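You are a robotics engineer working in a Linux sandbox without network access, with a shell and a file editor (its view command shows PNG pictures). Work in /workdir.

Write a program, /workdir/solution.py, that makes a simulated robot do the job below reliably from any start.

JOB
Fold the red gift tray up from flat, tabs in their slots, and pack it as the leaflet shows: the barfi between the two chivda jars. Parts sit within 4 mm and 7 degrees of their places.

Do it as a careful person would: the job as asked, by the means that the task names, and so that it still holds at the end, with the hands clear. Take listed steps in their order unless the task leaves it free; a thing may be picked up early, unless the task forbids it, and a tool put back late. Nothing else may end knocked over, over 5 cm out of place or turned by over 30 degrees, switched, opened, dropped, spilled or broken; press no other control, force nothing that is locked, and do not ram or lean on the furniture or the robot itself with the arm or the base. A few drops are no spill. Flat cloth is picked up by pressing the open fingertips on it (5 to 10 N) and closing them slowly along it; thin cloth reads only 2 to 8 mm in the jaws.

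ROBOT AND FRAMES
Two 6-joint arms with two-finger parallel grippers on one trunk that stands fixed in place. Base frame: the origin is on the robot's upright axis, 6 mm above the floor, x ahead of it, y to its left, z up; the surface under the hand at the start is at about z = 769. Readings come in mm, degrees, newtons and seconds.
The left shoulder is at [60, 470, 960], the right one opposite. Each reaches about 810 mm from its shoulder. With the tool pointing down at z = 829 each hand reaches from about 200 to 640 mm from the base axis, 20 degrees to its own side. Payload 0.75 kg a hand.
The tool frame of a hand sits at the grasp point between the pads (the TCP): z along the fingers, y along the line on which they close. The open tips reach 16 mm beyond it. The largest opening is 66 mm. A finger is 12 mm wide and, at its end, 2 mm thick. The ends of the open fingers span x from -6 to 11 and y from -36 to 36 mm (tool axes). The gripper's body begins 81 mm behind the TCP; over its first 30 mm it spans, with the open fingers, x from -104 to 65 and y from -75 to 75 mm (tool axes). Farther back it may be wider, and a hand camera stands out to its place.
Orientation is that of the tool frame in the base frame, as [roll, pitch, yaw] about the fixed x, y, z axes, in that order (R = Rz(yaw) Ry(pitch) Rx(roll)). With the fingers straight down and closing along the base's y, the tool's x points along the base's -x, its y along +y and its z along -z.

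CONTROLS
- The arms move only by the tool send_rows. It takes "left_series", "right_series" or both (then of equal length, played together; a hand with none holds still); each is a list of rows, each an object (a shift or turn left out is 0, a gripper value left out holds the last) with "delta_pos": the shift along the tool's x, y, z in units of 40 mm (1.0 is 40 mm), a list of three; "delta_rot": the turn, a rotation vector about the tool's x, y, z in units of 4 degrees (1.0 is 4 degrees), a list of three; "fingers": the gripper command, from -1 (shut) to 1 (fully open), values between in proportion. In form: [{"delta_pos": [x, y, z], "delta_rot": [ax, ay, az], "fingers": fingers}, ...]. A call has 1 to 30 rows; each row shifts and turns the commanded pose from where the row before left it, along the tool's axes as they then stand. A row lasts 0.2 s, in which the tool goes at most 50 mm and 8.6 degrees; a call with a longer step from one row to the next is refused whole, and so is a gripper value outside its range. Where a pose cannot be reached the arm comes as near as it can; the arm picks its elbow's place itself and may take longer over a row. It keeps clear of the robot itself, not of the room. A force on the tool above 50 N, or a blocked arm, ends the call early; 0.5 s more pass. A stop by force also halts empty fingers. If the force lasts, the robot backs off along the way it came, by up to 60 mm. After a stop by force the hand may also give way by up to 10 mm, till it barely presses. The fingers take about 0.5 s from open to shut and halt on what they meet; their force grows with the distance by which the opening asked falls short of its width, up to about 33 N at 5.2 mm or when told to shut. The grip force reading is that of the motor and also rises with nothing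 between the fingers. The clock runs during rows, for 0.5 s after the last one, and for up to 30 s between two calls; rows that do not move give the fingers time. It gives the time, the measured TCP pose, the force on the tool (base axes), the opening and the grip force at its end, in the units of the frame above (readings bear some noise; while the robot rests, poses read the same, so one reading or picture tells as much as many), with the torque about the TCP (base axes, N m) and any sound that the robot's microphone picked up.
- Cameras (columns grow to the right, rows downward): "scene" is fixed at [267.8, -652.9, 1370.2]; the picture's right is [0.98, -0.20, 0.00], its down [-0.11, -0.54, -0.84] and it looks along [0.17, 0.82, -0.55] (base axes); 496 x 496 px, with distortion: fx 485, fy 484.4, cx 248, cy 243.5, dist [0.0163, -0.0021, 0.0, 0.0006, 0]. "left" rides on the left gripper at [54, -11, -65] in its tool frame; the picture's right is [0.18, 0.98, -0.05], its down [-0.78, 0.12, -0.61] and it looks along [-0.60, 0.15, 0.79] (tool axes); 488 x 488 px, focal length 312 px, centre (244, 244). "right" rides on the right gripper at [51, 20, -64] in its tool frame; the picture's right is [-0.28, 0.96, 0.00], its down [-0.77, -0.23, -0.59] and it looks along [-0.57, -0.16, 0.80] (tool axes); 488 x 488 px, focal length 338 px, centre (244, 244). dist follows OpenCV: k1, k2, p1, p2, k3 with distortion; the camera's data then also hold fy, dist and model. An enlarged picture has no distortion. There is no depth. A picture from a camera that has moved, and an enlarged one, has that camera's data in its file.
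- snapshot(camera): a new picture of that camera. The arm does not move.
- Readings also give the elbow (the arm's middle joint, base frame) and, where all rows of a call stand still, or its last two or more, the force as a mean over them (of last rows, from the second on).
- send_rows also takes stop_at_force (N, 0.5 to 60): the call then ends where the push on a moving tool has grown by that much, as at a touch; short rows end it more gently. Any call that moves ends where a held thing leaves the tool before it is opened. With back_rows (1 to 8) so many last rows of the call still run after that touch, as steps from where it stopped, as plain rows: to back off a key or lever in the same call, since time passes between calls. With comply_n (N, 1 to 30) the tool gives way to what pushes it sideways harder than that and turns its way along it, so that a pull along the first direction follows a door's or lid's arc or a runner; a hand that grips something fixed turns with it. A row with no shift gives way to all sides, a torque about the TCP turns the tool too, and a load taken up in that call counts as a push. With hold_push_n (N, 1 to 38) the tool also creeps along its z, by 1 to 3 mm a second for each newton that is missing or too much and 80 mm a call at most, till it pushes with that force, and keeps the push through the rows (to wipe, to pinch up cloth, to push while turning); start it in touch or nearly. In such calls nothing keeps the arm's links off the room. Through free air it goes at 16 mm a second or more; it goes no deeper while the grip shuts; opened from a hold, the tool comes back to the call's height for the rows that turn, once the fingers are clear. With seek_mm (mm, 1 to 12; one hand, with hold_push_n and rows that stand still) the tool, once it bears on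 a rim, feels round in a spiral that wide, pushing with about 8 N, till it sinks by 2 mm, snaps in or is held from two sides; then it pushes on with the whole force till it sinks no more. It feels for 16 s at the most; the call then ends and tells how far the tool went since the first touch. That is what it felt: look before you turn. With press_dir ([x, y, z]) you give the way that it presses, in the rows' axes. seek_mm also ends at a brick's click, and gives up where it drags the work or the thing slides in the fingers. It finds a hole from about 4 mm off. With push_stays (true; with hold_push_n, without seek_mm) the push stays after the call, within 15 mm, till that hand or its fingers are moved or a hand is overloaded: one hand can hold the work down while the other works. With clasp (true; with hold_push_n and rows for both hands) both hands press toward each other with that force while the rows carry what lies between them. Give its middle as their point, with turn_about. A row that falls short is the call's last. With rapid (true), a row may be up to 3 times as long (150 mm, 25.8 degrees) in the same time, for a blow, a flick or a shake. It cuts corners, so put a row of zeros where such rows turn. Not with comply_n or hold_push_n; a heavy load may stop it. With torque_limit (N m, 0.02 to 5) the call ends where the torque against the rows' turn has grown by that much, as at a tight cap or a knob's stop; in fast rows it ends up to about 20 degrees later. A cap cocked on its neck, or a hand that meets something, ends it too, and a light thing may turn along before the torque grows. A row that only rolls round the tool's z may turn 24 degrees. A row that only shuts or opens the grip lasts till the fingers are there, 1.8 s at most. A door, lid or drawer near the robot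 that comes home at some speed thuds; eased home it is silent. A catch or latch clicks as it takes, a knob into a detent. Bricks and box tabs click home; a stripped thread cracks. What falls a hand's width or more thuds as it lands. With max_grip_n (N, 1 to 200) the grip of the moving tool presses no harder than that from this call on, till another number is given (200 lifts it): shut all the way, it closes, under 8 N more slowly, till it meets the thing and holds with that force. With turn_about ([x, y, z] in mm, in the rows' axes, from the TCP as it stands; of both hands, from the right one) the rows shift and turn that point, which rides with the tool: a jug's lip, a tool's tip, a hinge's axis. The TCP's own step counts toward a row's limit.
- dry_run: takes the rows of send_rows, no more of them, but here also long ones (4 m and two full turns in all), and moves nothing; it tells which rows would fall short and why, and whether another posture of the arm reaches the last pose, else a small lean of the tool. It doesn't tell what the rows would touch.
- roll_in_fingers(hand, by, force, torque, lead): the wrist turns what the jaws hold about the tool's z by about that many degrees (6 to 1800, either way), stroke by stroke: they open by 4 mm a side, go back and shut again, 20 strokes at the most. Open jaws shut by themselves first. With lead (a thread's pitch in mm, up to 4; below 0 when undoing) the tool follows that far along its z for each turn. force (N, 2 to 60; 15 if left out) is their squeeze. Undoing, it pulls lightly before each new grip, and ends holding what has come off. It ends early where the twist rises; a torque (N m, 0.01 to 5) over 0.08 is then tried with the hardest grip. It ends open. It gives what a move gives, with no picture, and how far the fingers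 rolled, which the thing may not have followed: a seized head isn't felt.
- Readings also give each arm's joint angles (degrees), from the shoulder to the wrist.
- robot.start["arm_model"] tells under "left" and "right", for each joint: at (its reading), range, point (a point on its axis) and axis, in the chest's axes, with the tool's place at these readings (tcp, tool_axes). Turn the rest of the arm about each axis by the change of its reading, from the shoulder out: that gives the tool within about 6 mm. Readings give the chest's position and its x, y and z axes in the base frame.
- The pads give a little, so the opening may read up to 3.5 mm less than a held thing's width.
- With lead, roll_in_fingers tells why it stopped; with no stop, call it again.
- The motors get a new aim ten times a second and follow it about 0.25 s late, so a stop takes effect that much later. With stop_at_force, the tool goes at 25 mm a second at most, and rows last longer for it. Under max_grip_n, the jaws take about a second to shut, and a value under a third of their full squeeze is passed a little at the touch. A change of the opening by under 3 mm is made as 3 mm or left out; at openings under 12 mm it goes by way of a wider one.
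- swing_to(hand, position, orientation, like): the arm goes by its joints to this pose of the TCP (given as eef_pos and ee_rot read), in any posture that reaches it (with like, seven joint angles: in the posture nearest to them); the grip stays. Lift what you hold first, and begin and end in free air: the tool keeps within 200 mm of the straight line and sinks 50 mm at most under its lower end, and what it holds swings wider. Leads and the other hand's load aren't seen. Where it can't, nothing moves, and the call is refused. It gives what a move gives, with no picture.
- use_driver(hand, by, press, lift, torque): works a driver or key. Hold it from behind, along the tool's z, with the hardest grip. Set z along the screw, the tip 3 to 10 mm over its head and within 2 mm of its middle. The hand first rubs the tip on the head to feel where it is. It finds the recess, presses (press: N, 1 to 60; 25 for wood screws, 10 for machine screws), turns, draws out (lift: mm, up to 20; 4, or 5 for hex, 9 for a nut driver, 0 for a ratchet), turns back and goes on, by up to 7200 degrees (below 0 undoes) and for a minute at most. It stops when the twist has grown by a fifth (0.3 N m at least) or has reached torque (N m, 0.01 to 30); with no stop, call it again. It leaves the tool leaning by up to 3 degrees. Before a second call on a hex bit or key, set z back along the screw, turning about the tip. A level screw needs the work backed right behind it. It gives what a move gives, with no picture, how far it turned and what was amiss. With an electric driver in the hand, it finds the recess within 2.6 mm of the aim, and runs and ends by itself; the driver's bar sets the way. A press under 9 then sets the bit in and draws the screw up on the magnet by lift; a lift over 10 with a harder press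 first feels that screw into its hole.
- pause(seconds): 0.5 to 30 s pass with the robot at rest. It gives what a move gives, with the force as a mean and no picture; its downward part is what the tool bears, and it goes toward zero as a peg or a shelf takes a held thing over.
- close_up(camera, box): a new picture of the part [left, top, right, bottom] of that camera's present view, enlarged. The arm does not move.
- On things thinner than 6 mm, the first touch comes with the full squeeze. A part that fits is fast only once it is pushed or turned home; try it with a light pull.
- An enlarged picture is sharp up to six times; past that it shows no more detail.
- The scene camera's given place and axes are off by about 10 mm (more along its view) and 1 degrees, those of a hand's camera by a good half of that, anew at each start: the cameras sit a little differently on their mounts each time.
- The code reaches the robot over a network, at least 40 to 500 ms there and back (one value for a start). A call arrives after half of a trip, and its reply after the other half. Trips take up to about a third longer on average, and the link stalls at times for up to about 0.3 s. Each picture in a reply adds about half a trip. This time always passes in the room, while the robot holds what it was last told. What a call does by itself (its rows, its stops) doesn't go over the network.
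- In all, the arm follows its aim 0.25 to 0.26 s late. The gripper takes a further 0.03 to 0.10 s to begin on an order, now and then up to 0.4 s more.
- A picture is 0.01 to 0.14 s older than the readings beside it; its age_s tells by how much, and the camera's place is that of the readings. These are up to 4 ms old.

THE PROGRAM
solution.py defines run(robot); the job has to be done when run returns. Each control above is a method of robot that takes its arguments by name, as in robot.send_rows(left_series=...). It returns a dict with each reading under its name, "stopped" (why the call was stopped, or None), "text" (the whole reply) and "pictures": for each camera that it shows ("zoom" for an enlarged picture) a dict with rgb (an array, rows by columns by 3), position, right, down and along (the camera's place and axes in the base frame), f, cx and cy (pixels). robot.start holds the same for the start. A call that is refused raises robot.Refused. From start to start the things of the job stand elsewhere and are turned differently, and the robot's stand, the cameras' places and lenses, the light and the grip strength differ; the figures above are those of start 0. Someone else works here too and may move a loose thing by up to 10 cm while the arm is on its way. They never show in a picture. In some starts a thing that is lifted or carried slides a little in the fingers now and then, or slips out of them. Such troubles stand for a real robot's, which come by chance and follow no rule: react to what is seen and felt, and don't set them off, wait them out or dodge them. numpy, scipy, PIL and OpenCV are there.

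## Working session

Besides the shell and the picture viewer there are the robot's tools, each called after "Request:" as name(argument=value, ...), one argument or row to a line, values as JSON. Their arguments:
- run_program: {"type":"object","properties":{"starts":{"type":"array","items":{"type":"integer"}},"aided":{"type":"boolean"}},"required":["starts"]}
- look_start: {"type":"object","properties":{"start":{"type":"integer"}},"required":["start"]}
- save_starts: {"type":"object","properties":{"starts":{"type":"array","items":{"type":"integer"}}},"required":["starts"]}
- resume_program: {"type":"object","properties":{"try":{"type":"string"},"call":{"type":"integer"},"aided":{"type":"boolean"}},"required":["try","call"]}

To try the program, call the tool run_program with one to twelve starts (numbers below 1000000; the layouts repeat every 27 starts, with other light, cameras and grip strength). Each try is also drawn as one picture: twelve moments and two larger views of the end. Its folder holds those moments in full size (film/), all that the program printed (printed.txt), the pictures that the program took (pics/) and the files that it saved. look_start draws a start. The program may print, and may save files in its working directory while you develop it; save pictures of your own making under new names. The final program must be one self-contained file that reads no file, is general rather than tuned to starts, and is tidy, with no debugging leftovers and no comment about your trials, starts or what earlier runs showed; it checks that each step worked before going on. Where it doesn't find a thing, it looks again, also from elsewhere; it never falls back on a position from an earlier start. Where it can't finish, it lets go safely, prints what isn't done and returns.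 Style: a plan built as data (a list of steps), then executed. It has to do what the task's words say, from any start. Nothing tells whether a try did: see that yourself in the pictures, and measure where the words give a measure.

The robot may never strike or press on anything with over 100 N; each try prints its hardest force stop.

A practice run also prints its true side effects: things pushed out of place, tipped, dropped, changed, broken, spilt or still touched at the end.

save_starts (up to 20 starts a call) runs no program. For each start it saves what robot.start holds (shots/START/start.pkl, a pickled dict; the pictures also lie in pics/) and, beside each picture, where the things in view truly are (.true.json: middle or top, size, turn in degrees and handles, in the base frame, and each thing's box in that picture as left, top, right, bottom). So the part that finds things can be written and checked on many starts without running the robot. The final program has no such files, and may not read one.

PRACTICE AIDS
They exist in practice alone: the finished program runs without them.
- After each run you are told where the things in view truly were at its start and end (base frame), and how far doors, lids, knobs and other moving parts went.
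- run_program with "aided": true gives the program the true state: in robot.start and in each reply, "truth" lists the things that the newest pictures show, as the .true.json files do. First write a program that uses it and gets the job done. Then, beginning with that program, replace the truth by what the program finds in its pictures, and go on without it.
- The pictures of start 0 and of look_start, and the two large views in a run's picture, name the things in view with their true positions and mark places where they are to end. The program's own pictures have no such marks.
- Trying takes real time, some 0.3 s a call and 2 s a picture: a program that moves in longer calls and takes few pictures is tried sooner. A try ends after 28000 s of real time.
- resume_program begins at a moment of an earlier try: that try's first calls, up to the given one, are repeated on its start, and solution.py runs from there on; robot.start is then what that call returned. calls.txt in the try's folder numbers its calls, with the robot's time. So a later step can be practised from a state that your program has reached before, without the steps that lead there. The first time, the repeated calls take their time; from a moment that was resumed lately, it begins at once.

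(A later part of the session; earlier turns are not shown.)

```bash
cd /workdir && cat src/e_cell.py src/f_fold.py src/g_end.py
```

```text
# ---------------------------------------------------------------- the workplace

# How far off Arm.errors may be, and then the blank's place and turn. All places are reckoned from the left arm's foot.
DOUBT = {"left": np.array([0.01, 0.2, 0.2, 3, 3, 3, 6, 6, 6, 0.5, 0.5, 0.5, 0.01, 0.01, 0.01, 30, 30, 30, 2]),
         "right": np.array([1.5, 0.2, 0.2, 3, 3, 3, 6, 6, 6, 0.5, 0.5, 0.5, 15, 15, 1.5, 0.01, 0.01, 0.01, 0.01])}
# Views of the blank for calibration: where along it, and the tool's lean, roll and lean aside.
CALIBRATION = {
    "left": [(60, 0, 0, 0), (60, 15, 80, 0), (90, 25, 160, 0), (-110, 45, 160, 10), (-20, 15, -160, -20), (20, 20, -80, 20),
             (130, -25, -60, -15), (-90, 0, 0, 0)],
    "right": [(-130, 10, 0, 0), (-150, 35, 60, -20), (-150, 60, 150, 0), (-150, 35, -60, 20), (-170, 0, 10, 0)]}
TABLE_VIEWS = {"left": [(0, 130), (280, 70), (450, -30)], "right": [(-230, 80)]}


class Cell:
    """What is known of the workplace: the arms, the tray, and how the cameras truly sit."""

    def __init__(self, robot):
        self.link = Link(robot)
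        self.left, self.right = (Arm(self.link, hand) for hand in SIDE)
        self.scene_picture = robot.start["pictures"]["scene"]
        self.scene_fix = np.eye(4)
        self.tray, self.items, self.map, self.held_down = None, [], TableMap(), False

    @property
    def table(self):
        return self.tray.place[2, 3]

    def balls(self):
        return [np.concatenate(part) for part in zip(*(arm.balls(arm.now(), arm.opening()) for arm in (self.left, self.right)))]

    def scene_view(self, around=None):
        """A new picture of the scene camera, enlarged around these points if any are given."""
        if around is None:
            picture = self.link.call("snapshot", camera="scene")["pictures"]["scene"]
        else:
            pixels = self.old_scene_view().project(around)
            size = self.scene_picture["rgb"].shape[0] - 1
            half = min(size / 2, max(40, np.ptp(pixels, axis=0).max() / 2 + 15))
            middle = np.clip((pixels.min(0) + pixels.max(0)) / 2, half, size - half)
            picture = self.link.call("close_up", camera="scene", box=np.r_[middle - half, middle + half].round().tolist())["pictures"]["zoom"]
        return View(picture, self.scene_fix @ camera_pose(picture), self.balls())

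    def old_scene_view(self):
        return View(self.scene_picture, self.scene_fix @ camera_pose(self.scene_picture), self.balls())

    def hand_view(self, arm):
        picture = self.link.call("snapshot", camera=arm.hand)["pictures"][arm.hand]
        read = camera_pose(picture) @ inv(arm.given_mount)
        view = View(picture, arm.true(read, arm.joints(), arm.errors) @ arm.mount(), self.balls())
        view.read, view.joints = read, arm.joints()
        return view

    def park(self, arm):
        """Put an arm where it hides least of the table from the scene camera."""
        if arm.parked is arm.aim:
            return
        eye, side = np.array(self.scene_picture["position"]), SIDE[arm.hand]
        sights = np.array([unit((x, y, 770) - eye) for x in range(220, 740, 40) for y in range(-380, 620, 40)])

        def hidden(T):
            centres, radii = arm.balls(T, OPEN)
            off = np.linalg.norm(np.cross(sights[:, None], centres - eye), axis=2) - radii
            return np.count_nonzero(off.min(1) < 20) + np.linalg.norm(T[:3, 3] - (250, 350 * side, 1020)) / 50

        spots = [np.array([x, y * side, 1020.0]) for x in (120, 200, 280) for y in (170, 280, 400, 520, 620)]
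        poses = [pose(arm.leaning(p, 0), p) for p in spots]
        arm.swing(min((T for T in poses if arm.reaches(T)), key=hidden))
        arm.parked = arm.aim

    def make_way(self, arm):
        """Park the other arm."""
        self.park(self.right if arm is self.left else self.left)


def viewpoint(arm, R, target, distance):
    """The tool pose with axes R from which the hand camera has the target between the fingertips."""
    tips = apply(inv(arm.mount()), (3, 0, 16))
    return pose(R, target - R @ apply(arm.mount(), distance * unit((tips[0] / tips[2], -0.17, 1))))


def overlook(arm, target, distance, axes=()):
    """Bring a hand's camera over a point, with one of these tool axes or else as steeply as it can; tell if it got there."""
    if arm.opening() < OPEN - 8:
        arm.grip(OPEN)
    axes = [*axes, *(arm.leaning(target, lean) for lean in (*range(-20, 70, 5), -35, -50))]
    return arm.swing_to_first(viewpoint(arm, R, target, distance) for R in axes)


def find_blank(cell):
    for arm in (cell.right, cell.left):
        cell.park(arm)
    cell.scene_fix = np.eye(4)
    whole = cell.scene_view()
    guess = guess_blank(whole)
    seen, _, _, explained = sight_blank(cell.scene_view(Tray(guess).corners()), guess, 20, 2)
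    if explained < 0.75:
        raise Trouble("the flat tray was not made out")
    cell.map.add(whole, seen)
    cell.blank_in_scene = seen
    cell.tray = Tray(level(*seen[:3, 3], heading(seen[:3, 0])))


def calibrate(cell, arm):
    """Find the offsets of an arm's joints and camera from views of the blank. The left arm also fixes where that lies."""
    sightings, first, x = [], cell.tray.place, np.zeros(19)
    doubt = DOUBT[arm.hand]

    def misfit(x, view, seen, pivot, weights):
        camera = arm.true(view.read, view.joints, x) @ arm.given_mount @ small(x[6:12])
        D = inv(seen @ pivot) @ view.camera @ inv(camera) @ first @ level(*x[15:]) @ pivot
        return weights @ np.r_[D[:3, 3], np.degrees(log_rot(D[:3, :3]))]

    def fitted(sightings):
        return least_squares(lambda x: np.concatenate([x / doubt] + [misfit(x, *s) for s in sightings]), x, x_scale=doubt)

    for along, lean, roll, aside in CALIBRATION[arm.hand]:
        target = cell.tray.at(along, 0)
        poses = (viewpoint(arm, arm.leaning(target, lean + more, roll, aside), target, 290) for more in (*range(0, 45, 5), -15, -30))
        if not arm.swing_to_first(T for T in poses if arm.lowest(T) > cell.table + 85):
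            continue
        view = cell.hand_view(arm)
        seen, pivot, weights, explained = sight_blank(view, cell.tray.place, 20, 4)
        if explained > 0.7:
            sightings.append((view, seen, pivot, weights))
            if fitted(sightings).cost > 15 + 3 * len(sightings):
                sightings = min((sightings[:i] + sightings[i + 1:] for i in range(len(sightings))), key=lambda rest: fitted(rest).cost)
            x = fitted(sightings).x
            arm.errors, cell.tray = x[:15], Tray(first @ level(*x[15:]))
    cell.residual = fitted(sightings).cost, len(sightings)
    if len(sightings) < len(CALIBRATION[arm.hand]) - 3:
        raise Trouble("the views of the flat tray do not agree")
    cell.scene_fix = cell.tray.place @ inv(cell.blank_in_scene)
    for view, seen, *_ in sightings:
        cell.map.add(view, seen)
    for spot in TABLE_VIEWS[arm.hand]:
        if overlook(arm, cell.tray.at(*spot), 400):
            cell.map.add(cell.hand_view(arm), cell.tray.place)
    cell.park(arm)


def look(cell, arm, *others, **doubts):
    """Bring the tray up to date from where a hand is. It is expected as it is known, or else as one of the others."""
    view = cell.last_view = cell.hand_view(arm)
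    sightings = [(*sight_tray(view, guess, **doubts), guess) for guess in (cell.tray, *others)]
    tray, explained, missed, _ = max(sightings, key=lambda s: s[1] - 2 * s[2] - np.abs(s[0].angles - s[3].angles).sum() / 1000)
    cell.explained = explained, missed  # DEV
    if explained < 0.6 or missed > 0.15:
        raise Trouble("the tray is not as expected")
    cell.tray = tray


def survey(cell, *others, **doubts):
    """Look along the whole tray, from above the end that is being folded."""
    axes = [cell.tray.place[:3, :3] @ turn(Y, -lean) @ facing(-Z, -Y) for lean in (20, 12, 4, -4)]
    if not overlook(cell.left, cell.tray.at(20, 0, 20), 340, axes if cell.tray.place[1, 0] > 0 else ()):
        raise Trouble("the tray is out of the left hand's sight")
    look(cell, cell.left, *others, **doubts)


def approach(cell, arm, hover):
    """Bring a hand over the tray, and see from there that the tray has stayed."""
    arm.swing(hover)
    tray, explained, missed = sight_tray(cell.hand_view(arm), cell.tray, shift=3, bend=0)
    print('   glance %.2f %.2f' % (explained, missed), F1(gap(cell.tray.place, tray.place)))  # DEV
    if max(gap(cell.tray.place, tray.place)) > 12 or missed > 0.15:
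        raise Trouble("the tray has been moved")
    if explained > 0.7:
        cell.tray = tray


# ---------------------------------------------------------------- folding

HOVER = 130.0  # height of the fingertips between two pieces of work


class Plane:
    """Waypoints in an upright plane of the tray, with the jaws closing in that plane.

    A place in it is (outward, height); flip picks one of the two ways round that the hand can be."""

    def __init__(self, tray, x, y, outward, flip=1):
        self.frame, self.flip = tray.place @ level(x, y, 0, outward - 90), flip

    def pose(self, tip, lean=0.0, width=0.0):
        """The inner finger's tip is at tip, and the hand leans inward by lean."""
        return self.frame @ at_tip(turn(X, lean) @ facing(-Z, self.flip * Y), (0, *tip), -self.flip, width)

    def __call__(self, tip, lean=0.0, width=0.0, press=0.0, squeeze=0.0, toward=270):
        return self.pose(tip, lean, width), max(0.0, width - squeeze), self.frame[:3, :3] @ (0, *(press * ray(toward)))


def easier_flip(arm, poses, stretch=0.98):
    """The way round in which the hand goes through poses(flip) with the least roll of its wrist; None if in neither."""
    rolls = {flip: max(abs(arm.solve(T)[5]) for T in poses(flip)) for flip in (1, -1) if arm.reaches(*poses(flip), stretch=stretch)}
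    return min(rolls, key=rolls.get, default=None)


def springs_back_to(peak):
    return 0.6 * (min(peak, 146) - 12)


def pinch_stroke(length, rest, most):
    """How a flap that rests at an angle is bent further by one hand, which leans by no more than most.

    One fingertip pins the card down inside the crease. The other finger takes the flap's edge along as the hand leans
    over, and once the flap lies along that finger, its tip squeezes the flap down.
    Gives how far inside the pin is, and rows of (the flap's angle, lean, opening) for the edge and for the tip."""
    out, up = length * ray(rest)
    inside = float(np.clip(OPEN - 2.5 + 0.08 * up - out, 3, 55))
    most = min(most, np.interp(inside, (10, 21, 40, 55), (55, 50, 35, 21)))

    def tip_gap(angle, lean):
        return (1.5 + ray(angle) @ (1.5 + 2 * ray(lean)[1], inside)) / ray(angle - lean)[1]

    by_edge = []
    for angle in np.arange(rest, 150, 3.0):
        edge = length * ray(angle) + (inside, -2)
        across = math.sqrt(max(1.0, edge @ edge - up * up))
        lean = heading(edge) - heading((across, up))
        if by_edge and (lean > most or angle - lean > 80):
            break
        by_edge.append((angle, lean, max(across - 0.08 * up - 2, tip_gap(angle, lean) if angle - lean > 60 else 0)))
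    angle, lean, _ = by_edge[-1]
    if angle - lean < 65:
        return inside, by_edge, []
    last = np.interp(inside, (12, 21, 40, 55), (135, 143, 153, 156))
    by_tip = [(a, np.interp(a, (angle, last - 12), (lean, most))) for a in span(angle, last, 4)]
    return inside, by_edge, [(a, k, tip_gap(a, k)) for a, k in by_tip]


def pinch_poses(plane, most):
    return [plane.pose((0, HOVER), 0, OPEN)] + [plane.pose((-inside, CARD), lean, width) for inside, lean, width in
                                                ((0, -2, OPEN), (10, 0.4 * most, 60), (10, 0.7 * most, 60), (10, most, 50), (22, most - 5, 18))]


def pinch_spot(cell, tray, creases, most, stretch=0.98):
    """The first of these places on a crease at which the left hand can pinch, and the way round; None if at none."""
    for crease in creases:
        flip = easier_flip(cell.left, lambda flip: pinch_poses(Plane(tray, *crease, flip), most), stretch)
        if flip:
            return crease, flip
    return None


def pinch_up(cell, index, length, creases, most):
    """Bend a flap further with one stroke of the left hand. A place on its crease is x, y and the outward direction."""
    arm, spot = cell.left, pinch_spot(cell, cell.tray, creases, most)
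    if spot is None:
        raise Trouble("the crease is out of reach")
    crease, flip = spot
    approach(cell, arm, Plane(cell.tray, *crease, flip).pose((0, HOVER), 0, OPEN))
    before, at = cell.tray, Plane(cell.tray, *crease, flip)
    rest = max(0.0, before.angles[index])
    out, up = length * ray(rest)
    inside, by_edge, by_tip = pinch_stroke(length, rest, most)
    expected = max(rest, springs_back_to((by_edge + by_tip)[-1][0]))
    pin = max(-inside, out + 3 - OPEN - 0.08 * up), CARD
    clear, width = max(pin[0], (out - OPEN) / 2), by_edge[0][2]
    back = [row for row in (by_edge + by_tip)[::-2] if row[0] > expected - 6]
    lean, flat = back[-1][1], rest < 15

    def squeeze(width):
        """The limit on the grip only holds while the jaws are not told to open, so a flat flap gets one order."""
        return width - by_edge[-1][2] + 6 if flat else 8

    arm.go(at((clear, up + 14), -2.2, OPEN), grip=10 if flat else 8)
    arm.trim()
    arm.go(at((clear, 12), -2.2, OPEN), at((pin[0], 7), -2.2, OPEN), at(pin, -2.2, OPEN), at(pin, -2.2, OPEN, 30), step=6)
    arm.go(at(pin, -2.2, width, 30, squeeze(width)), wait=3)
    press = 30 + np.clip(24 - arm.reading("force")[2], -4, 8)
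    with contextlib.suppress(Trouble):  # a flap that slips off early has still gained something
        arm.go(*[at(pin, lean, width, press, squeeze(width)) for _, lean, width in by_edge])
        if by_tip:
            arm.go(*[at(pin, lean, width, press + 2, 1.5) for _, lean, width in by_tip], wait=1, grip=25)
        arm.go(*[at(pin, lean, width, 28, flat * squeeze(width)) for _, lean, width in back])
    arm.go(at(pin, lean, OPEN, 20), wait=2)
    free = np.clip(length * ray(expected - 15)[0] + 10 - OPEN * ray(lean)[0], pin[0], 0)
    arm.go(at((pin[0], 8), lean, OPEN), at((free, 25), lean, OPEN), at((free, 80), lean, OPEN), at((0, HOVER), 0, OPEN))
    cell.tray = before.bent({index: expected})
    survey(cell, before)


def wall_pinch(tray, side):
    """A long wall's length, where it can be pinched, and how far. A flat one leaves the jaws room only at its ears."""
    if tray.angles[WALLS[side]] < 15:
        return 60.2, [(x, side * HALF_WIDTH, side * 90) for x in (118, -118)], 50
    return WALL, [(x, side * HALF_WIDTH, side * 90) for x in (15, -40, 60, -85, 90)], 55


INNER_CREASE = [(END_CREASES[2], 0, 0)]


CLOSED = {**dict.fromkeys(ENDS[1] + [EARS[1, 1], EARS[1, -1]], 90), **dict.fromkeys(WALLS.values(), 89)}
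SPRUNG = dict(zip(ENDS[1] + [EARS[1, 1], EARS[1, -1]], (50, 35, 75, 82, 82)))


def holding_pose(arm, tray, stretch=0.98):
    """Where the right hand presses the far end down while the left one folds; None if it does not reach."""
    x, z, leans = (-102, HEIGHT, (50, 55, 45, 60)) if tray.angles[ENDS[-1][0]] > 60 else (-122, CARD, (35, 40, 45, 50, 30))
    for lean in leans:
        T = tray.place @ at_tip(turn(Y, -lean) @ facing(-Z, Y), (x, 0, z + 5.5 * ray(lean)[1]))
        if arm.reaches(backed_off(T), raised(T, 10), T, stretch=stretch):
            return T
    return None


def backed_off(T):
    return raised(T @ pose(None, -50 * Z), 60)


def hold_down(cell):
    arm, T = cell.right, holding_pose(cell.right, cell.tray)
    if T is None:
        raise Trouble("the tray is out of the right hand's reach")
    arm.swing(backed_off(T))
    arm.go((raised(T, 14), 50))
    arm.trim()
    arm.go((T, 50), (T, 50, -6 * Z), step=6)
    along, touched = cell.tray.place[:3, 0], arm.tip()
    # On top of a closed end it also pushes along the tray, until that begins to slide; else the tray would tip up.
    for push in range(6, 24, 4) if touched[2] > cell.table + HEIGHT / 2 else [0]:
        arm.go((T, 50, push * along - 30 * Z), wait=1)
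        if (arm.tip() - touched) @ along > 1:
            break
    cell.held_down = True


def let_up(cell):
    arm, T = cell.right, cell.right.aim
    cell.held_down = False
    arm.go(raised(T, 14), backed_off(T))
    cell.park(arm)


def ear_pose(tray, side, flip, angle, wall=90):
    """The pose in which the fingers hold an ear from above, with it and its wall folded so far."""
    along = turn(X, wall) @ turn(-Y, angle) @ X
    grasp = (EAR_CREASE, HALF_WIDTH, CARD / 2) + turn(X, wall) @ (0, 27, 0) + 50 * along
    return tray.place @ at_tip(facing(-Z, flip * turn(Z, -side * angle) @ Y), grasp * (1, side, 1))


def ear_flip(cell, tray, side, stretch=0.98):
    def poses(flip):
        held = [ear_pose(tray, side, flip, angle) for angle in (-15, 70, 147, 80)]
        return [raised(held[0], 90), *held, raised(held[-1], 70)]

    return easier_flip(cell.left, poses, stretch)


def fold_ear(cell, side):
    """Take an ear between the fingers and turn it about its crease, well past square, since it springs back."""
    arm, before, flip = cell.left, cell.tray, ear_flip(cell, cell.tray, side)
    if flip is None:
        raise Trouble("the ear is out of reach")
    rest = float(np.clip(before.angles[EARS[1, side]], -15, 90))
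    first = ear_pose(before, side, flip, rest, before.angles[WALLS[side]])
    arm.swing(raised(first, 90))
    arm.go((raised(first, 42), OPEN), grip=200)
    arm.trim()
    arm.go(first, (ear_pose(before, side, flip, rest), 0), step=10, wait=3)
    arm.go(*[ear_pose(before, side, flip, a) for a in (*span(rest, 147, 6), 147, 147, *span(147, 92, 7))], swivel=7.5)
    arm.grip(40)
    arm.go(raised(arm.aim, 70))
    cell.tray = before.bent({EARS[1, side]: 80, WALLS[side]: 81})
    survey(cell, before)


def on_flap(outer, top, inner, along, out=0.0):
    """A place on the back of the inner wall, with the three creases of the end folded so far."""
    angle = outer + top + inner
    return (END_CREASES[0], CARD / 2) + WALL * ray(outer) + 7 * ray(outer + top) + along * ray(angle) + out * ray(angle - 90)


def roll_stroke(at):
    """The waypoints in which the fingers get under the end flap, lift it, and curl it over the ears."""
    def astride(outer, angle, height, press=0.0):
        tip = on_flap(outer, 0.3 * (angle - outer), 0.7 * (angle - outer), 47, 1.5)
        across = (END_CREASES[0], CARD / 2) + height * ray(outer) + 1.5 * ray(outer - 90) - tip
        return at(tip, max(-47, heading(across), 0.6 * (angle - 272)), min(OPEN, np.linalg.norm(across)), press)

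    under = [at((260, 100), -47), at((255, 14), -47), at((255, 3), -47), at((231, 3), -47, 0, 2)]
    lift = [at(on_flap(0, 0, a, 52 - a / 8), -47) for a in span(0, 40, 4)]
    lift += [at(on_flap(a, 10, 31, 47), -47, min(46, a)) for a in span(0, 62, 4)]
    return under, lift, [astride(*row) for row in ((76, 135, 60), (83, 160, 44), (86, 180, 32), (88, 200, 22, 4))]


def on_wedge(at, width, squeeze=0.0):
    """The waypoint in which jaws this wide sit evenly on the wedge that the two walls of an end make."""
    lean = -math.degrees(math.asin((width - 9) / 94))
    return at((END_CREASES[0] + 2, 20) - width * ray(lean), lean, width, np.interp(width, (15, 40), (4, 12)), squeeze)


def tuck_stroke(at):
    """The waypoints in which the shut jaws lean inward, so that the inner finger draws the tabs down into their slots."""
    return [at((101, 17), lean, max(8.5, 9.5 + 50 * ray(lean - 8)[1]), 24, OPEN, toward=295) for lean in (0, 0, 0, 0, 8, 14, 20)]


def roll_flip(cell, tray, stretch=0.98):
    rolling = (260, 100, -47, 0), (255, 3, -47, 0), (135, 110, -47, 46), (60, 70, -38, 62), (100, 20, 0, 9), (100, 17, 20, 20), (88, 60, -47, 0)
    return easier_flip(cell.left, lambda flip: [Plane(tray, 0, 0, 0, flip).pose(tip, lean, width) for *tip, lean, width in rolling], stretch)


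def roll_end(cell):
    arm, before, flip = cell.left, cell.tray, roll_flip(cell, cell.tray)
    if flip is None:
        raise Trouble("the end flap is out of reach")
    at = Plane(before, 0, 0, 0, flip)
    under, lift, curl = roll_stroke(at)
    arm.swing(under[0][0])
    arm.go(under[1], step=12, grip=200)
    arm.trim()
    arm.go(*under[2:], step=4)
    arm.go(*lift)
    peek(cell)
    arm.go(*curl, step=5, swivel=3)
    peek(cell)
    for _ in range(12):  # each squeeze draws the ears a little further down
        clicks = cell.link.clicks
        arm.go(on_wedge(at, min(arm.opening() + 4, OPEN - 4)), wait=2)
        arm.go(on_wedge(at, arm.opening(), OPEN), step=2, wait=8)
        peek(cell)
        if arm.opening() < 13:
            arm.go(*tuck_stroke(at), swivel=2, wait=1)
            peek(cell)
            arm.go(at((97, 17), 18, 30, 2), wait=2)
            if cell.link.clicks > clicks:
                break
    arm.go(at((90, 30), 5, 34), at((88, 85), -10, 34), at((88, 85), -47), at((88, 70), -47))
    peek(cell)
    arm.go(at((88, 63), -47, 0, 8), at((88, 62), -47, 0, 22), at((88, 62), -47, 0, 34), step=4, wait=2)
    peek(cell)
    arm.go(at((88, 70), -47), at((88, HOVER), -20, OPEN))
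    cell.tray = before.bent(CLOSED)
    survey(cell, before.bent(SPRUNG), before)
```

```bash
cd /workdir && cat src/h_move.py src/i_item.py src/j_pack.py
```

```text
# ---------------------------------------------------------------- moving the tray

EASY = 0.94  # the stretch of an arm that is planned with; it leaves room for the tray to drift
FOLLOWS = 0.92  # the share of their way that the tray goes with fingertips pressed on it


def suits_walls(cell, tray, stretch=EASY):
    return all(pinch_spot(cell, tray, *wall_pinch(t, side)[1:], stretch) for side in WALLS for t in (tray, tray.bent({WALLS[side]: 45})))


def suits_end(cell, tray, stretch=EASY):
    for_hand = apply(tray.place, [(300, 60, 0), (300, -60, 0), (380, 60, 0), (380, -60, 0), (150, -135, 0), (70, -125, 0)])
    return (tray.place[1, 0] > 0.5 and cell.map.room(for_hand, True).min() > (0.98 - stretch) * 300 - 5
            and holding_pose(cell.right, tray, stretch) is not None and roll_flip(cell, tray, stretch)
            and all(ear_flip(cell, tray, side, stretch) for side in WALLS)
            and pinch_spot(cell, tray, INNER_CREASE, 40, stretch))


def route(cell, handle, suits, turns):
    """The places through which the tray can slide, held at a point of it, to the nearest one that suits."""
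    tray, pivot = cell.tray, cell.tray.at(*handle)
    shifts = np.stack(np.meshgrid(np.arange(-300, 301, 15.0), np.arange(-450, 451, 15.0), 0, indexing="ij"), -1)
    rotations = np.array([turn(Z, a) for a in turns])

    def room(points, overhang):
        hull = cv2.convexHull(np.float32(points[:, :2]))[:, 0]
        rim = np.vstack([np.linspace(a, b, int(np.linalg.norm(b - a) / 50) + 1, False) for a, b in zip(hull, np.roll(hull, 1, 0))])
        return np.min([cell.map.room(pivot + shifts + rotations @ ((*p, pivot[2]) - pivot), overhang) for p in rim], axis=0)

    def place(index):
        return pose(None, shifts[index[0], index[1], 0]) @ about(pivot, Z, turns[index[2]]) @ tray.place

    held = [[cell.left.reaches(pose(cell.left.leaning(p, 0), p), stretch=0.96) for p in row] for row in pivot + shifts[:, :, 0]]
    spare = np.minimum(room(tray.corners(), True), room(apply(tray.place, FLOOR[0]), False) + 25)
    toll = (np.maximum(0, 25 - spare) / 3) ** 2 + 200 * ~np.array(held)[..., None]
    steps = np.linalg.norm((np.indices((3, 3, 3)).T - 1) * (15, 15, 20), axis=-1).T
    cost, start = np.full(toll.shape, 1e6), tuple(np.array(toll.shape) // 2)
    cost[start] = 0
    for _ in range(90):
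        cost = np.minimum(cost, grey_erosion(cost, structure=-steps, mode="nearest") + toll)
    options = np.argwhere((toll < 15) & (cost < 4000))
    for index in options[np.argsort(cost[tuple(options.T)])]:
        if suits(cell, Tray(place(index), tray.angles)):
            path, padded = [index], np.pad(cost, 1, constant_values=1e6)
            while tuple(path[-1]) != start:
                i, j, k = path[-1]
                path.append(path[-1] - 1 + np.unravel_index(np.argmin(padded[i:i + 3, j:j + 3, k:k + 3] + np.where(steps, steps, 1e6)), (3, 3, 3)))
            return [place(index) for index in path[::-1]]
    raise Trouble("there is no place for the tray within reach")


def drag(cell, suits):
    """Press two fingertips on the floor of the tray and draw it to a place that suits."""
    arm = cell.left
    handle = min(((x, y, CARD) for x in (-40, 0, 40) for y in (-20, 0, 20)), key=lambda p: np.linalg.norm(cell.tray.at(*p) - arm.chain.shoulder))
    places = route(cell, handle, suits, [0])
    point = cell.tray.at(*handle)
    hovers = [raised(at_tip(arm.leaning(point, lean), point), HOVER) for lean in range(0, 45, 5)]
    hover = next((T for T in hovers if arm.reaches(T)), hovers[-1])
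    approach(cell, arm, hover)
    path = [at_tip(hover[:3, :3], point + (apply(place, handle) - point) / FOLLOWS) for place in places]
    arm.go((raised(path[0], 12), 60))
    press = 14
    arm.go((path[0], 60), (path[0], 60, -press * Z), step=6)
    for S, T in zip(path, path[1:]):
        arm.go((T, 60, 4 * unit(T[:3, 3] - S[:3, 3]) - press * Z), step=10)
        press = np.clip(press + 0.6 * (18 - arm.reading("force")[2]), 2, 24)
    before, moved = cell.tray, FOLLOWS * (arm.now() - path[0])[:3, 3] * (1, 1, 0)
    arm.go(raised(arm.now(), 8))
    arm.rise(HOVER)
    cell.tray = Tray(pose(None, moved) @ before.place, before.angles)
    survey(cell, *[Tray(blend(before.place, cell.tray.place, t), before.angles) for t in np.arange(0, 1, 0.125)], shift=20)


def slide(cell, suits):
    """Take a standing wall between the fingers, and slide and turn the tray toward a place that suits."""
    arm, before = cell.left, cell.tray
    middle = apply(inv(before.place), before.corners())[:, 0].mean()
    side = min(WALLS, key=lambda side: np.linalg.norm(before.at(middle, side * HALF_WIDTH) - arm.chain.shoulder))
    places = route(cell, (middle, side * HALF_WIDTH, 55), suits, np.arange(-240, 241, 10))

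    def held(place, flip):
        return place @ at_tip(facing(-Z, flip * Y), (middle, side * HALF_WIDTH, 38))

    def reached(flip):
        return next((n for n in range(len(places), 0, -1) if arm.reaches(*[held(place, flip) for place in places[:n]])), 0)

    flip = max((1, -1), key=reached)
    places = places[:reached(flip)]
    if len(places) < 2:
        raise Trouble("the tray's wall is out of reach")
    above = held(before.place @ pose(None, 8 * side * Y), flip)
    approach(cell, arm, arm.drawn_in(raised(above, 90)))
    arm.go((raised(above, 38), OPEN), grip=20)
    arm.trim()
    arm.go((above, OPEN), (held(before.place, flip), 30), (held(before.place, flip), 0), step=10, wait=4)
    arm.go(*[raised(held(place, flip), 3) for place in places], step=16, wait=1, grip=200)
    cell.tray = Tray(places[-1], before.angles)
    arm.go(held(places[-1], flip), (held(places[-1], flip), 40), wait=2)
    arm.rise(90)
    survey(cell, shift=15)


# ---------------------------------------------------------------- the sweets

BOARD = 10.5  # thickness of the board on which they wait
RING = np.array([(*ray(a), 0) for a in range(0, 360, 10)])


class Item:
    """A thing to be packed; place is the pose of the middle of its base, and turns are those that leave it the same."""

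    def __init__(self, place):
        self.place = place

    def like(self, place):
        """Its place, turned as nearly as can be like another."""
        return min((self.place @ level(0, 0, 0, yaw) for yaw in self.turns), key=lambda turned: gap(turned, place)[1])


class Barfi(Item):
    name, width, height, squeeze = "barfi", 45.0, 32.0, 6
    hull = np.array([(x, y, z) for x in (-45, 45) for y in (-22.5, 22.5) for z in (0, 32)])
    turns = (0, 180)
    holds = [((x, 0, 16), tilt) for x in (0, -14, 14, -28, 28) for tilt in (0, -10, 10, -20, 20)]

    def distance(self, points):
        p = apply(inv(self.place), points)
        return np.maximum((np.abs(p[..., :2]) - self.hull[-1, :2]).max(-1), p[..., 2] - self.height)


class Jar(Item):
    name, width, height, squeeze = "jar", 52.0, 51.0, 12
    hull = np.vstack([26 * RING, 26 * RING + 51 * Z])
    turns = range(0, 360, 15)
    holds = [((0, 0, 31), 0)]

    def distance(self, points):
        p = points - self.place[:3, 3]
        return np.maximum(np.linalg.norm(p[..., :2], axis=-1) - self.width / 2, p[..., 2] - self.height)


def sample(picture, pixels):
    return map_coordinates(picture, [pixels[..., 1], pixels[..., 0]], order=1)


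def sight_jars(view, floors):
    """The jars that stand in a view. They are told by their round edges, since a lid may glare white."""
    smooth = cv2.GaussianBlur(np.float32(view.rgb), (0, 0), 1.0)
    dy, dx = np.gradient(np.log(smooth + 25), axis=(0, 1))
    edges = ((dx + 1j * dy) ** 2).sum(2) / ((dx ** 2 + dy ** 2).sum(2) + 0.04 ** 2)
    yellow, free = np.float32(tint(view.rgb, "yellow")[1]), np.float32(view.free)

    def score(spots):
        near = (view.camera[:3, 3] - spots) @ RING.T > Jar.width / 2
        total = seen = whole = 0
        for radius, z, weight in ((25.7, 49.7, 1.0 * ~near), (24.7, 50.7, 0.4 * near), (26, 39, 0.4 * near), (24.8, 1, 0.4 * near)):
            pixels = view.project(spots[:, None] + radius * RING + z * Z)
            along = (np.roll(pixels, 1, 1) - np.roll(pixels, -1, 1)) @ (1, 1j) + 1e-9
            shown = weight * sample(free, pixels)
            total = total - (shown * (sample(edges, pixels) * along.conj() / along).real).sum(1)
            seen, whole = seen + shown.sum(1), whole + weight.sum(1)
        return total / np.maximum(seen, 0.6 * whole)

    def share(picture, spot, *rings):
        return sample(picture, view.project(spot + np.vstack([radius * RING + z * Z for radius, z in rings]))).mean()

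    lit = (yellow > 0) | (smooth[..., 0] > min(240, 1.15 * np.median(smooth[..., 0]))) & (cv2.blur(yellow, (201, 201)) > 0.001)
    lids = 3 * np.argwhere((lit & (np.abs(edges) < 0.3))[::3, ::3])[:, ::-1]
    rough, jars = score(view.on_plane(lids, floors.middle + Jar.height) - Jar.height * Z), []
    fine = np.array([(x, y, -Jar.height) for x in np.arange(-4, 4.1, 0.4) for y in np.arange(-4, 4.1, 0.4)])
    while len(jars) < 2 and rough.max(initial=0) > 0.35:
        lid = lids[None, np.argmax(rough)]
        spots = np.vstack([view.on_plane(lid, z + Jar.height) + fine for z in floors.heights])
        scores = score(spots) - floors.surprise(spots)
        spot = spots[np.argmax(scores)]
        found = scores.max() > 0.55 and share(np.abs(edges) * free, spot, (5, 51), (12, 51)) < 0.2 and share(yellow, spot, (24, 45), (22, 25)) > 0.1
        DEBUG.append((scores.max(), found))  # DEV
        if found:
            jars.append(Jar(pose(None, spot)))
        rough[np.linalg.norm(lids - lid, axis=1) < (35 if found else 10) * view.scale(spot)] = 0
    return jars


DEBUG = []  # DEV


def sight_barfi(view, floors):
    """The barfi, as a list, if it lies in a view. It is told by the white frame on its purple top."""
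    corners = np.array([(41.2, 18.8, 32), (-41.2, 18.8, 32), (-41.2, -18.8, 32), (41.2, -18.8, 32)])
    frame = np.vstack([np.linspace(a, b, n, False) for a, b, n in zip(corners, np.roll(corners, -1, 0), (16, 10, 16, 10))])
    green, free = cv2.GaussianBlur(np.log(np.float32(view.rgb[..., 1]) + 25), (0, 0), 0.5), np.float32(view.free)
    shifts = np.array([(x, y, -Barfi.height) for x in range(-30, 31, 2) for y in range(-30, 31, 2)])

    def score(spots, yaw):
        pixels = view.project(spots[..., None, :] + frame @ turn(Z, yaw).T)
        shown = sample(free, pixels)
        return (shown * np.tanh(6 * sample(lines, pixels))).sum(-1) / np.maximum(shown.sum(-1), 0.7 * len(frame))

    for patch in view.patches("purple")[:3]:
        spots = view.on_plane(np.argwhere(patch).mean(0)[None, ::-1], floors.middle + Barfi.height) + shifts
        mm = view.scale(spots.mean(0) + Barfi.height * Z)
        if patch.sum() < 1000 * mm ** 2:
            continue
        box = np.ones([2 * int(1.5 * mm) + 3] * 2)
        thin = cv2.morphologyEx(green, cv2.MORPH_TOPHAT, box) * cv2.dilate(patch, box, iterations=2)
        lines = cv2.GaussianBlur(thin, (0, 0), 1.3 * mm)
        rough = np.array([score(spots, yaw) for yaw in range(0, 180, 4)])
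        step, i = np.unravel_index(np.argmax(rough), rough.shape)
        top = view.project(spots[None, i] + Barfi.height * Z)
        lines = cv2.GaussianBlur(thin, (0, 0), 0.8 * mm + 0.2)
        starts = [np.r_[view.on_plane(top, z + Barfi.height)[0, :2], z, 4 * step] for z in floors.heights]
        x, cost = min((descend(lambda x: floors.surprise(x[:3]) - score(x[:3], x[3]), x, (1, 1, 0, 1.5)) for x in starts), key=lambda f: f[1])
        DEBUG.append((-cost, 2))  # DEV
        if cost < -0.6:
            return [Barfi(level(*x))]
    return []


class Floors:
    """The heights at which a thing may stand: on the table, in the tray or on the board."""

    def __init__(self, cell):
        self.cell, self.heights, self.middle = cell, cell.table + np.array([0, CARD, BOARD]), cell.table + BOARD / 2

    def surprise(self, spots):
        """How much better a thing has to fit if it does not stand at the height that is expected there."""
        inside = self.cell.tray.holds(spots)
        expected = self.heights[np.where(inside, 1, np.where(self.cell.map.room(spots) > 0, 0, 2))]
        return (np.abs(spots[..., 2] - expected) > 1) * np.where(inside, 0.5, 0.06)


def notice(cell, view):
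    """Bring what is known of the sweets up to date with a view."""
    floors = Floors(cell)
    seen = sight_barfi(view, floors) + sight_jars(view, floors)

    def outdated(item):
        in_sight = sample(np.float32(view.free), view.project(apply(item.place, item.hull))).mean() > 0.9
        hidden = cell.tray.holds(item.place[:3, 3]) and unit(view.camera[:3, 3] - item.place[:3, 3])[2] < 0.8
        return in_sight and not hidden or any(type(new) is type(item) is Barfi or gap(new.place, item.place)[0] < 35 for new in seen)

    cell.items = seen + [item for item in cell.items if not outdated(item)]
    return seen


# ---------------------------------------------------------------- packing

HOMES = [Barfi(level(0, 0, CARD, 90)), Jar(level(61.1, 0, CARD, 0)), Jar(level(-61.1, 0, CARD, 0))]  # in the tray's axes
# The edges of the two fingers when shut, in the tool's axes.
FINGERS = np.array([(3 + x * (6 + 0.22 * d), y * (1 + out * d), 16 - d) for d in range(0, 75, 9) for x in (-1, 0, 1) for y in (-1, 1) for out in (0.08, 0.42)])


def clearance(cell, arm, T, item):
    """How far the hand, open round an item, stays from the other items, the tray and the table."""
    fingers = FINGERS + np.sign(FINGERS[:, 1:2]) * (item.width / 2 + 7) * Y
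    body = np.vstack([HAND, (*arm.mount()[:3, 3], 15)])
    points, radii = apply(T, np.vstack([body[:, :3], fingers])), np.r_[body[:, 3], np.zeros(len(fingers))]
    things = [cell.tray] + [other for other in cell.items if other is not item]
    return min((points[:len(body), 2] - body[:, 3]).min() - cell.table - BOARD, *((thing.distance(points) - radii).min() for thing in things))


def grasps(item, most_lean):
    """Poses of the tool in an item's axes, each with how awkward it is, the easiest first."""
    options = [(abs(lean) + 0.3 * max(0, -lean) + 2.5 * abs(tilt) + 1.5 * abs(point[0]),
                at_tip(turn(Z, yaw) @ turn(X, tilt) @ turn(Y, lean) @ facing(-Z, Y), point))
               for point, tilt in item.holds for yaw in item.turns for lean in range(-most_lean, most_lean + 1, 5) if abs(tilt) <= most_lean / 2]
    return sorted(options, key=lambda option: option[0])


def before_grasp(T, back):
    return T @ pose(None, (max(0, back - 45) / 3, 0, -back))


def carry_path(cell, item, start, goal):
    """The places through which an item goes to a goal: low over the table if nothing is in its way."""
    things = [cell.tray] + [other for other in cell.items if other is not item]
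    for height in (BOARD + 16, HEIGHT + 16):
        path = [raised(P, cell.table + height - P[2, 3]) for t in np.linspace(0, 1, 9) for P in [blend(start, goal, t)]]
        room = [min(thing.distance(apply(P, item.hull)).min() for thing in things) for P in path]
        if min(room) > min(25, room[0] - 1, room[-1] - 1):
            break
    return [start, *path, goal]


def plan_carry(cell, arm, item, goals, options):
    """The best of these grasps with which an arm can take an item to one of the goals, and that goal; None if there is none."""
    best, plan = np.inf, None
    for cost, grasp in options:
        T = item.place @ grasp
        if cost >= best or not arm.reaches(before_grasp(T, 90), T, stretch=0.975):
            continue
        room = clearance(cell, arm, T, item)
        for rank, goal in enumerate(goals * int(room > 7.5)):
            swung = turn(Z, heading(goal[:3, 3] - arm.chain.shoulder) - heading(T[:3, 3] - arm.chain.shoulder)) @ item.place[:3, :3]
            for place in sorted((goal @ level(0, 0, 0, yaw) for yaw in item.turns), key=lambda P: -np.trace(P[:3, :3].T @ swung))[:12]:
                total = cost + rank + gap(item.place, place)[1] / 30 + abs(arm.solve(T)[5]) / 60
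                if total < best and arm.reaches(place @ grasp, stretch=0.975):
                    least = min(room, clearance(cell, arm, place @ grasp, item))
                    total += 3 * max(0, 14 - least)
                    if least > 7.5 and total < best and arm.reaches(*[P @ grasp for P in carry_path(cell, item, item.place, place)], stretch=0.975):
                        best, plan = total, (grasp, place)
    return plan


def carry(cell, arm, item, grasp, goal):
    """Take an item to a goal. If it turns out to have been moved, only its new place is noted."""
    wide, start = item.width + 14, item.place
    if arm.opening() < OPEN - 8:
        arm.grip(OPEN)
    for back, allowed in ((90, 14), (45, 5)):
        (arm.swing if back > 45 else arm.go)(before_grasp(start @ grasp, back))
        seen = [new for new in notice(cell, cell.hand_view(arm)) if type(new) is type(item) and max(gap(new.like(start), start)) < allowed]
        if not seen:
            print('   lost', item.name)  # DEV
            cell.items = [other for other in cell.items if other is not item]
            return arm.go(before_grasp(start @ grasp, 90))
        item, start = seen[0], seen[0].like(start)
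    T = start @ grasp
    arm.go((before_grasp(T, 30), wide), step=8, grip=item.squeeze)
    arm.trim()
    arm.go(T, step=8)
    if gap(arm.now(), T)[0] > 8:
        raise Trouble(f"the fingers did not get round the {item.name}")
    arm.grip(0, wait=7)
    if not item.width - 7 < arm.opening() < item.width + 7:
        raise Trouble(f"the {item.name} is not in the fingers")
    grasp = grasp @ pose(None, (inv(T) @ arm.now())[:3, 3] * (1, 0, 1))
    path = [P @ grasp for P in carry_path(cell, item, start, goal)]
    cell.items.remove(item)
    arm.go(path[1], step=12)
    arm.bias = np.zeros(3)
    arm.go(*path[2:-1], step=30, swivel=8)
    arm.go(raised(path[-1], 9), step=14)
    for height in (5, -1.5):
        arm.trim()
        arm.go(raised(path[-1], height), step=3)
    if arm.opening() < item.width - 9:
        raise Trouble(f"the {item.name} has slipped out")
    cell.items.append(type(item)(goal))
    arm.grip(wide, wait=3)
    arm.go(before_grasp(arm.aim, 45), step=12)
    arm.rise(50)


def free_spots(cell, tray, items):
    """Places on the bare table from which the left hand can take a thing straight up, the nearest to the right arm first."""
    spots = np.array([(x, y, cell.table) for x in range(270, 560, 15) for y in range(-120, 400, 15)])
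    spots = spots[(cell.map.room(spots) > 55) & ~tray.holds(spots) & np.all([thing.distance(spots) > 68 for thing in (tray, *items)], axis=0)]
    spots = [p for p in spots if cell.left.stretch(at_tip(facing(-Z, Y), p + 120 * Z)) < 0.955]
    return sorted(spots, key=lambda p: np.linalg.norm(p - cell.right.chain.shoulder))


def suits_packing(cell, tray, stretch=EASY):
    def poses(flip):
        return [raised(tray.place @ home.place @ at_tip(facing(-Z, flip * Y), 30 * Z), up) for up in (0, 90)]

    for home in HOMES:
        if not easier_flip(cell.left, poses, stretch - 0.02):
            return False
    near = [p for p in free_spots(cell, tray, ()) if np.linalg.norm((p - cell.right.chain.shoulder)[:2]) < 720 * stretch]
    return len(near) > 3


def set_aside(cell, arm, item):
    """Put an item on a free spot of the table, and tell whether that could be tried."""
    spots = free_spots(cell, cell.tray, cell.items)[:16:3]
    goals = [level(*p, heading(p - arm.chain.shoulder) + yaw) for p in spots for yaw in ((0,) if type(item) is Jar else (0, 45, -45))]
    plan = plan_carry(cell, arm, item, goals, grasps(item, 55))
    if plan:
        cell.make_way(arm)
        carry(cell, arm, item, *plan)
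    return bool(plan)


def put_home(cell, item, home):
    plan = plan_carry(cell, cell.left, item, [cell.tray.place @ home.place], grasps(item, 15))
    if plan:
        cell.make_way(cell.left)
        carry(cell, cell.left, item, *plan)
        inspect(cell)
    return bool(plan)


def inspect(cell):
    """See the tray and what is in it in one picture."""
    survey(cell)
    notice(cell, cell.last_view)


def search(cell, found):
    """Look for the sweets, from one place after another, until found() holds."""
    for arm in (cell.left, cell.right):
        cell.park(arm)
    for x, y in ((470, -190), (400, 100), (450, 380)):
        if not found():
            notice(cell, cell.scene_view([(x + dx, y + dy, cell.table + 30) for dx in (-200, 200) for dy in (-170, 170)]))
    for x, y in ((430, -170), (560, -170), (400, 30), (430, -330), (400, 200), (400, 380)):
        arm = cell.right if y < 100 else cell.left
        if not found():
            cell.make_way(arm)
            if overlook(arm, np.array([x, y, cell.table + 40]), 340):
                notice(cell, cell.hand_view(arm))
    if not found():
        raise Trouble("not all of the sweets were found")


def offset(cell, item, home):
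    """By how many millimetres and degrees an item is off a place in the tray."""
    place = cell.tray.place @ home.place
    distance, angle = gap(item.like(place), place)
    return distance, angle * (type(item) is Barfi)


def is_home(cell, home, within=2.2):
    return any(type(item) is type(home) and np.all(np.less(offset(cell, item, home), (within, 1.7 * within))) for item in cell.items)


def pack(cell, home):
    """Make one move toward having an item at this place in the tray."""
    def candidates():
        return [item for item in cell.items if type(item) is type(home)
                and not any(other is not home and type(other) is type(item) and offset(cell, item, other)[0] < 30 for other in HOMES)]

    if not candidates():
        return search(cell, candidates)
    item = min(candidates(), key=lambda item: offset(cell, item, home)[0] + 1000 * ~cell.tray.holds(item.place[:3, 3]))
    if put_home(cell, item, home):
        return
    in_the_way = sorted((other for other in cell.items if gap(other.place, item.place)[0] < 130), key=lambda other: gap(other.place, item.place)[0])
    if not any(set_aside(cell, arm, other) for other in in_the_way for arm in (cell.right, cell.left)):
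        raise Trouble(f"the {item.name} is out of reach")
```

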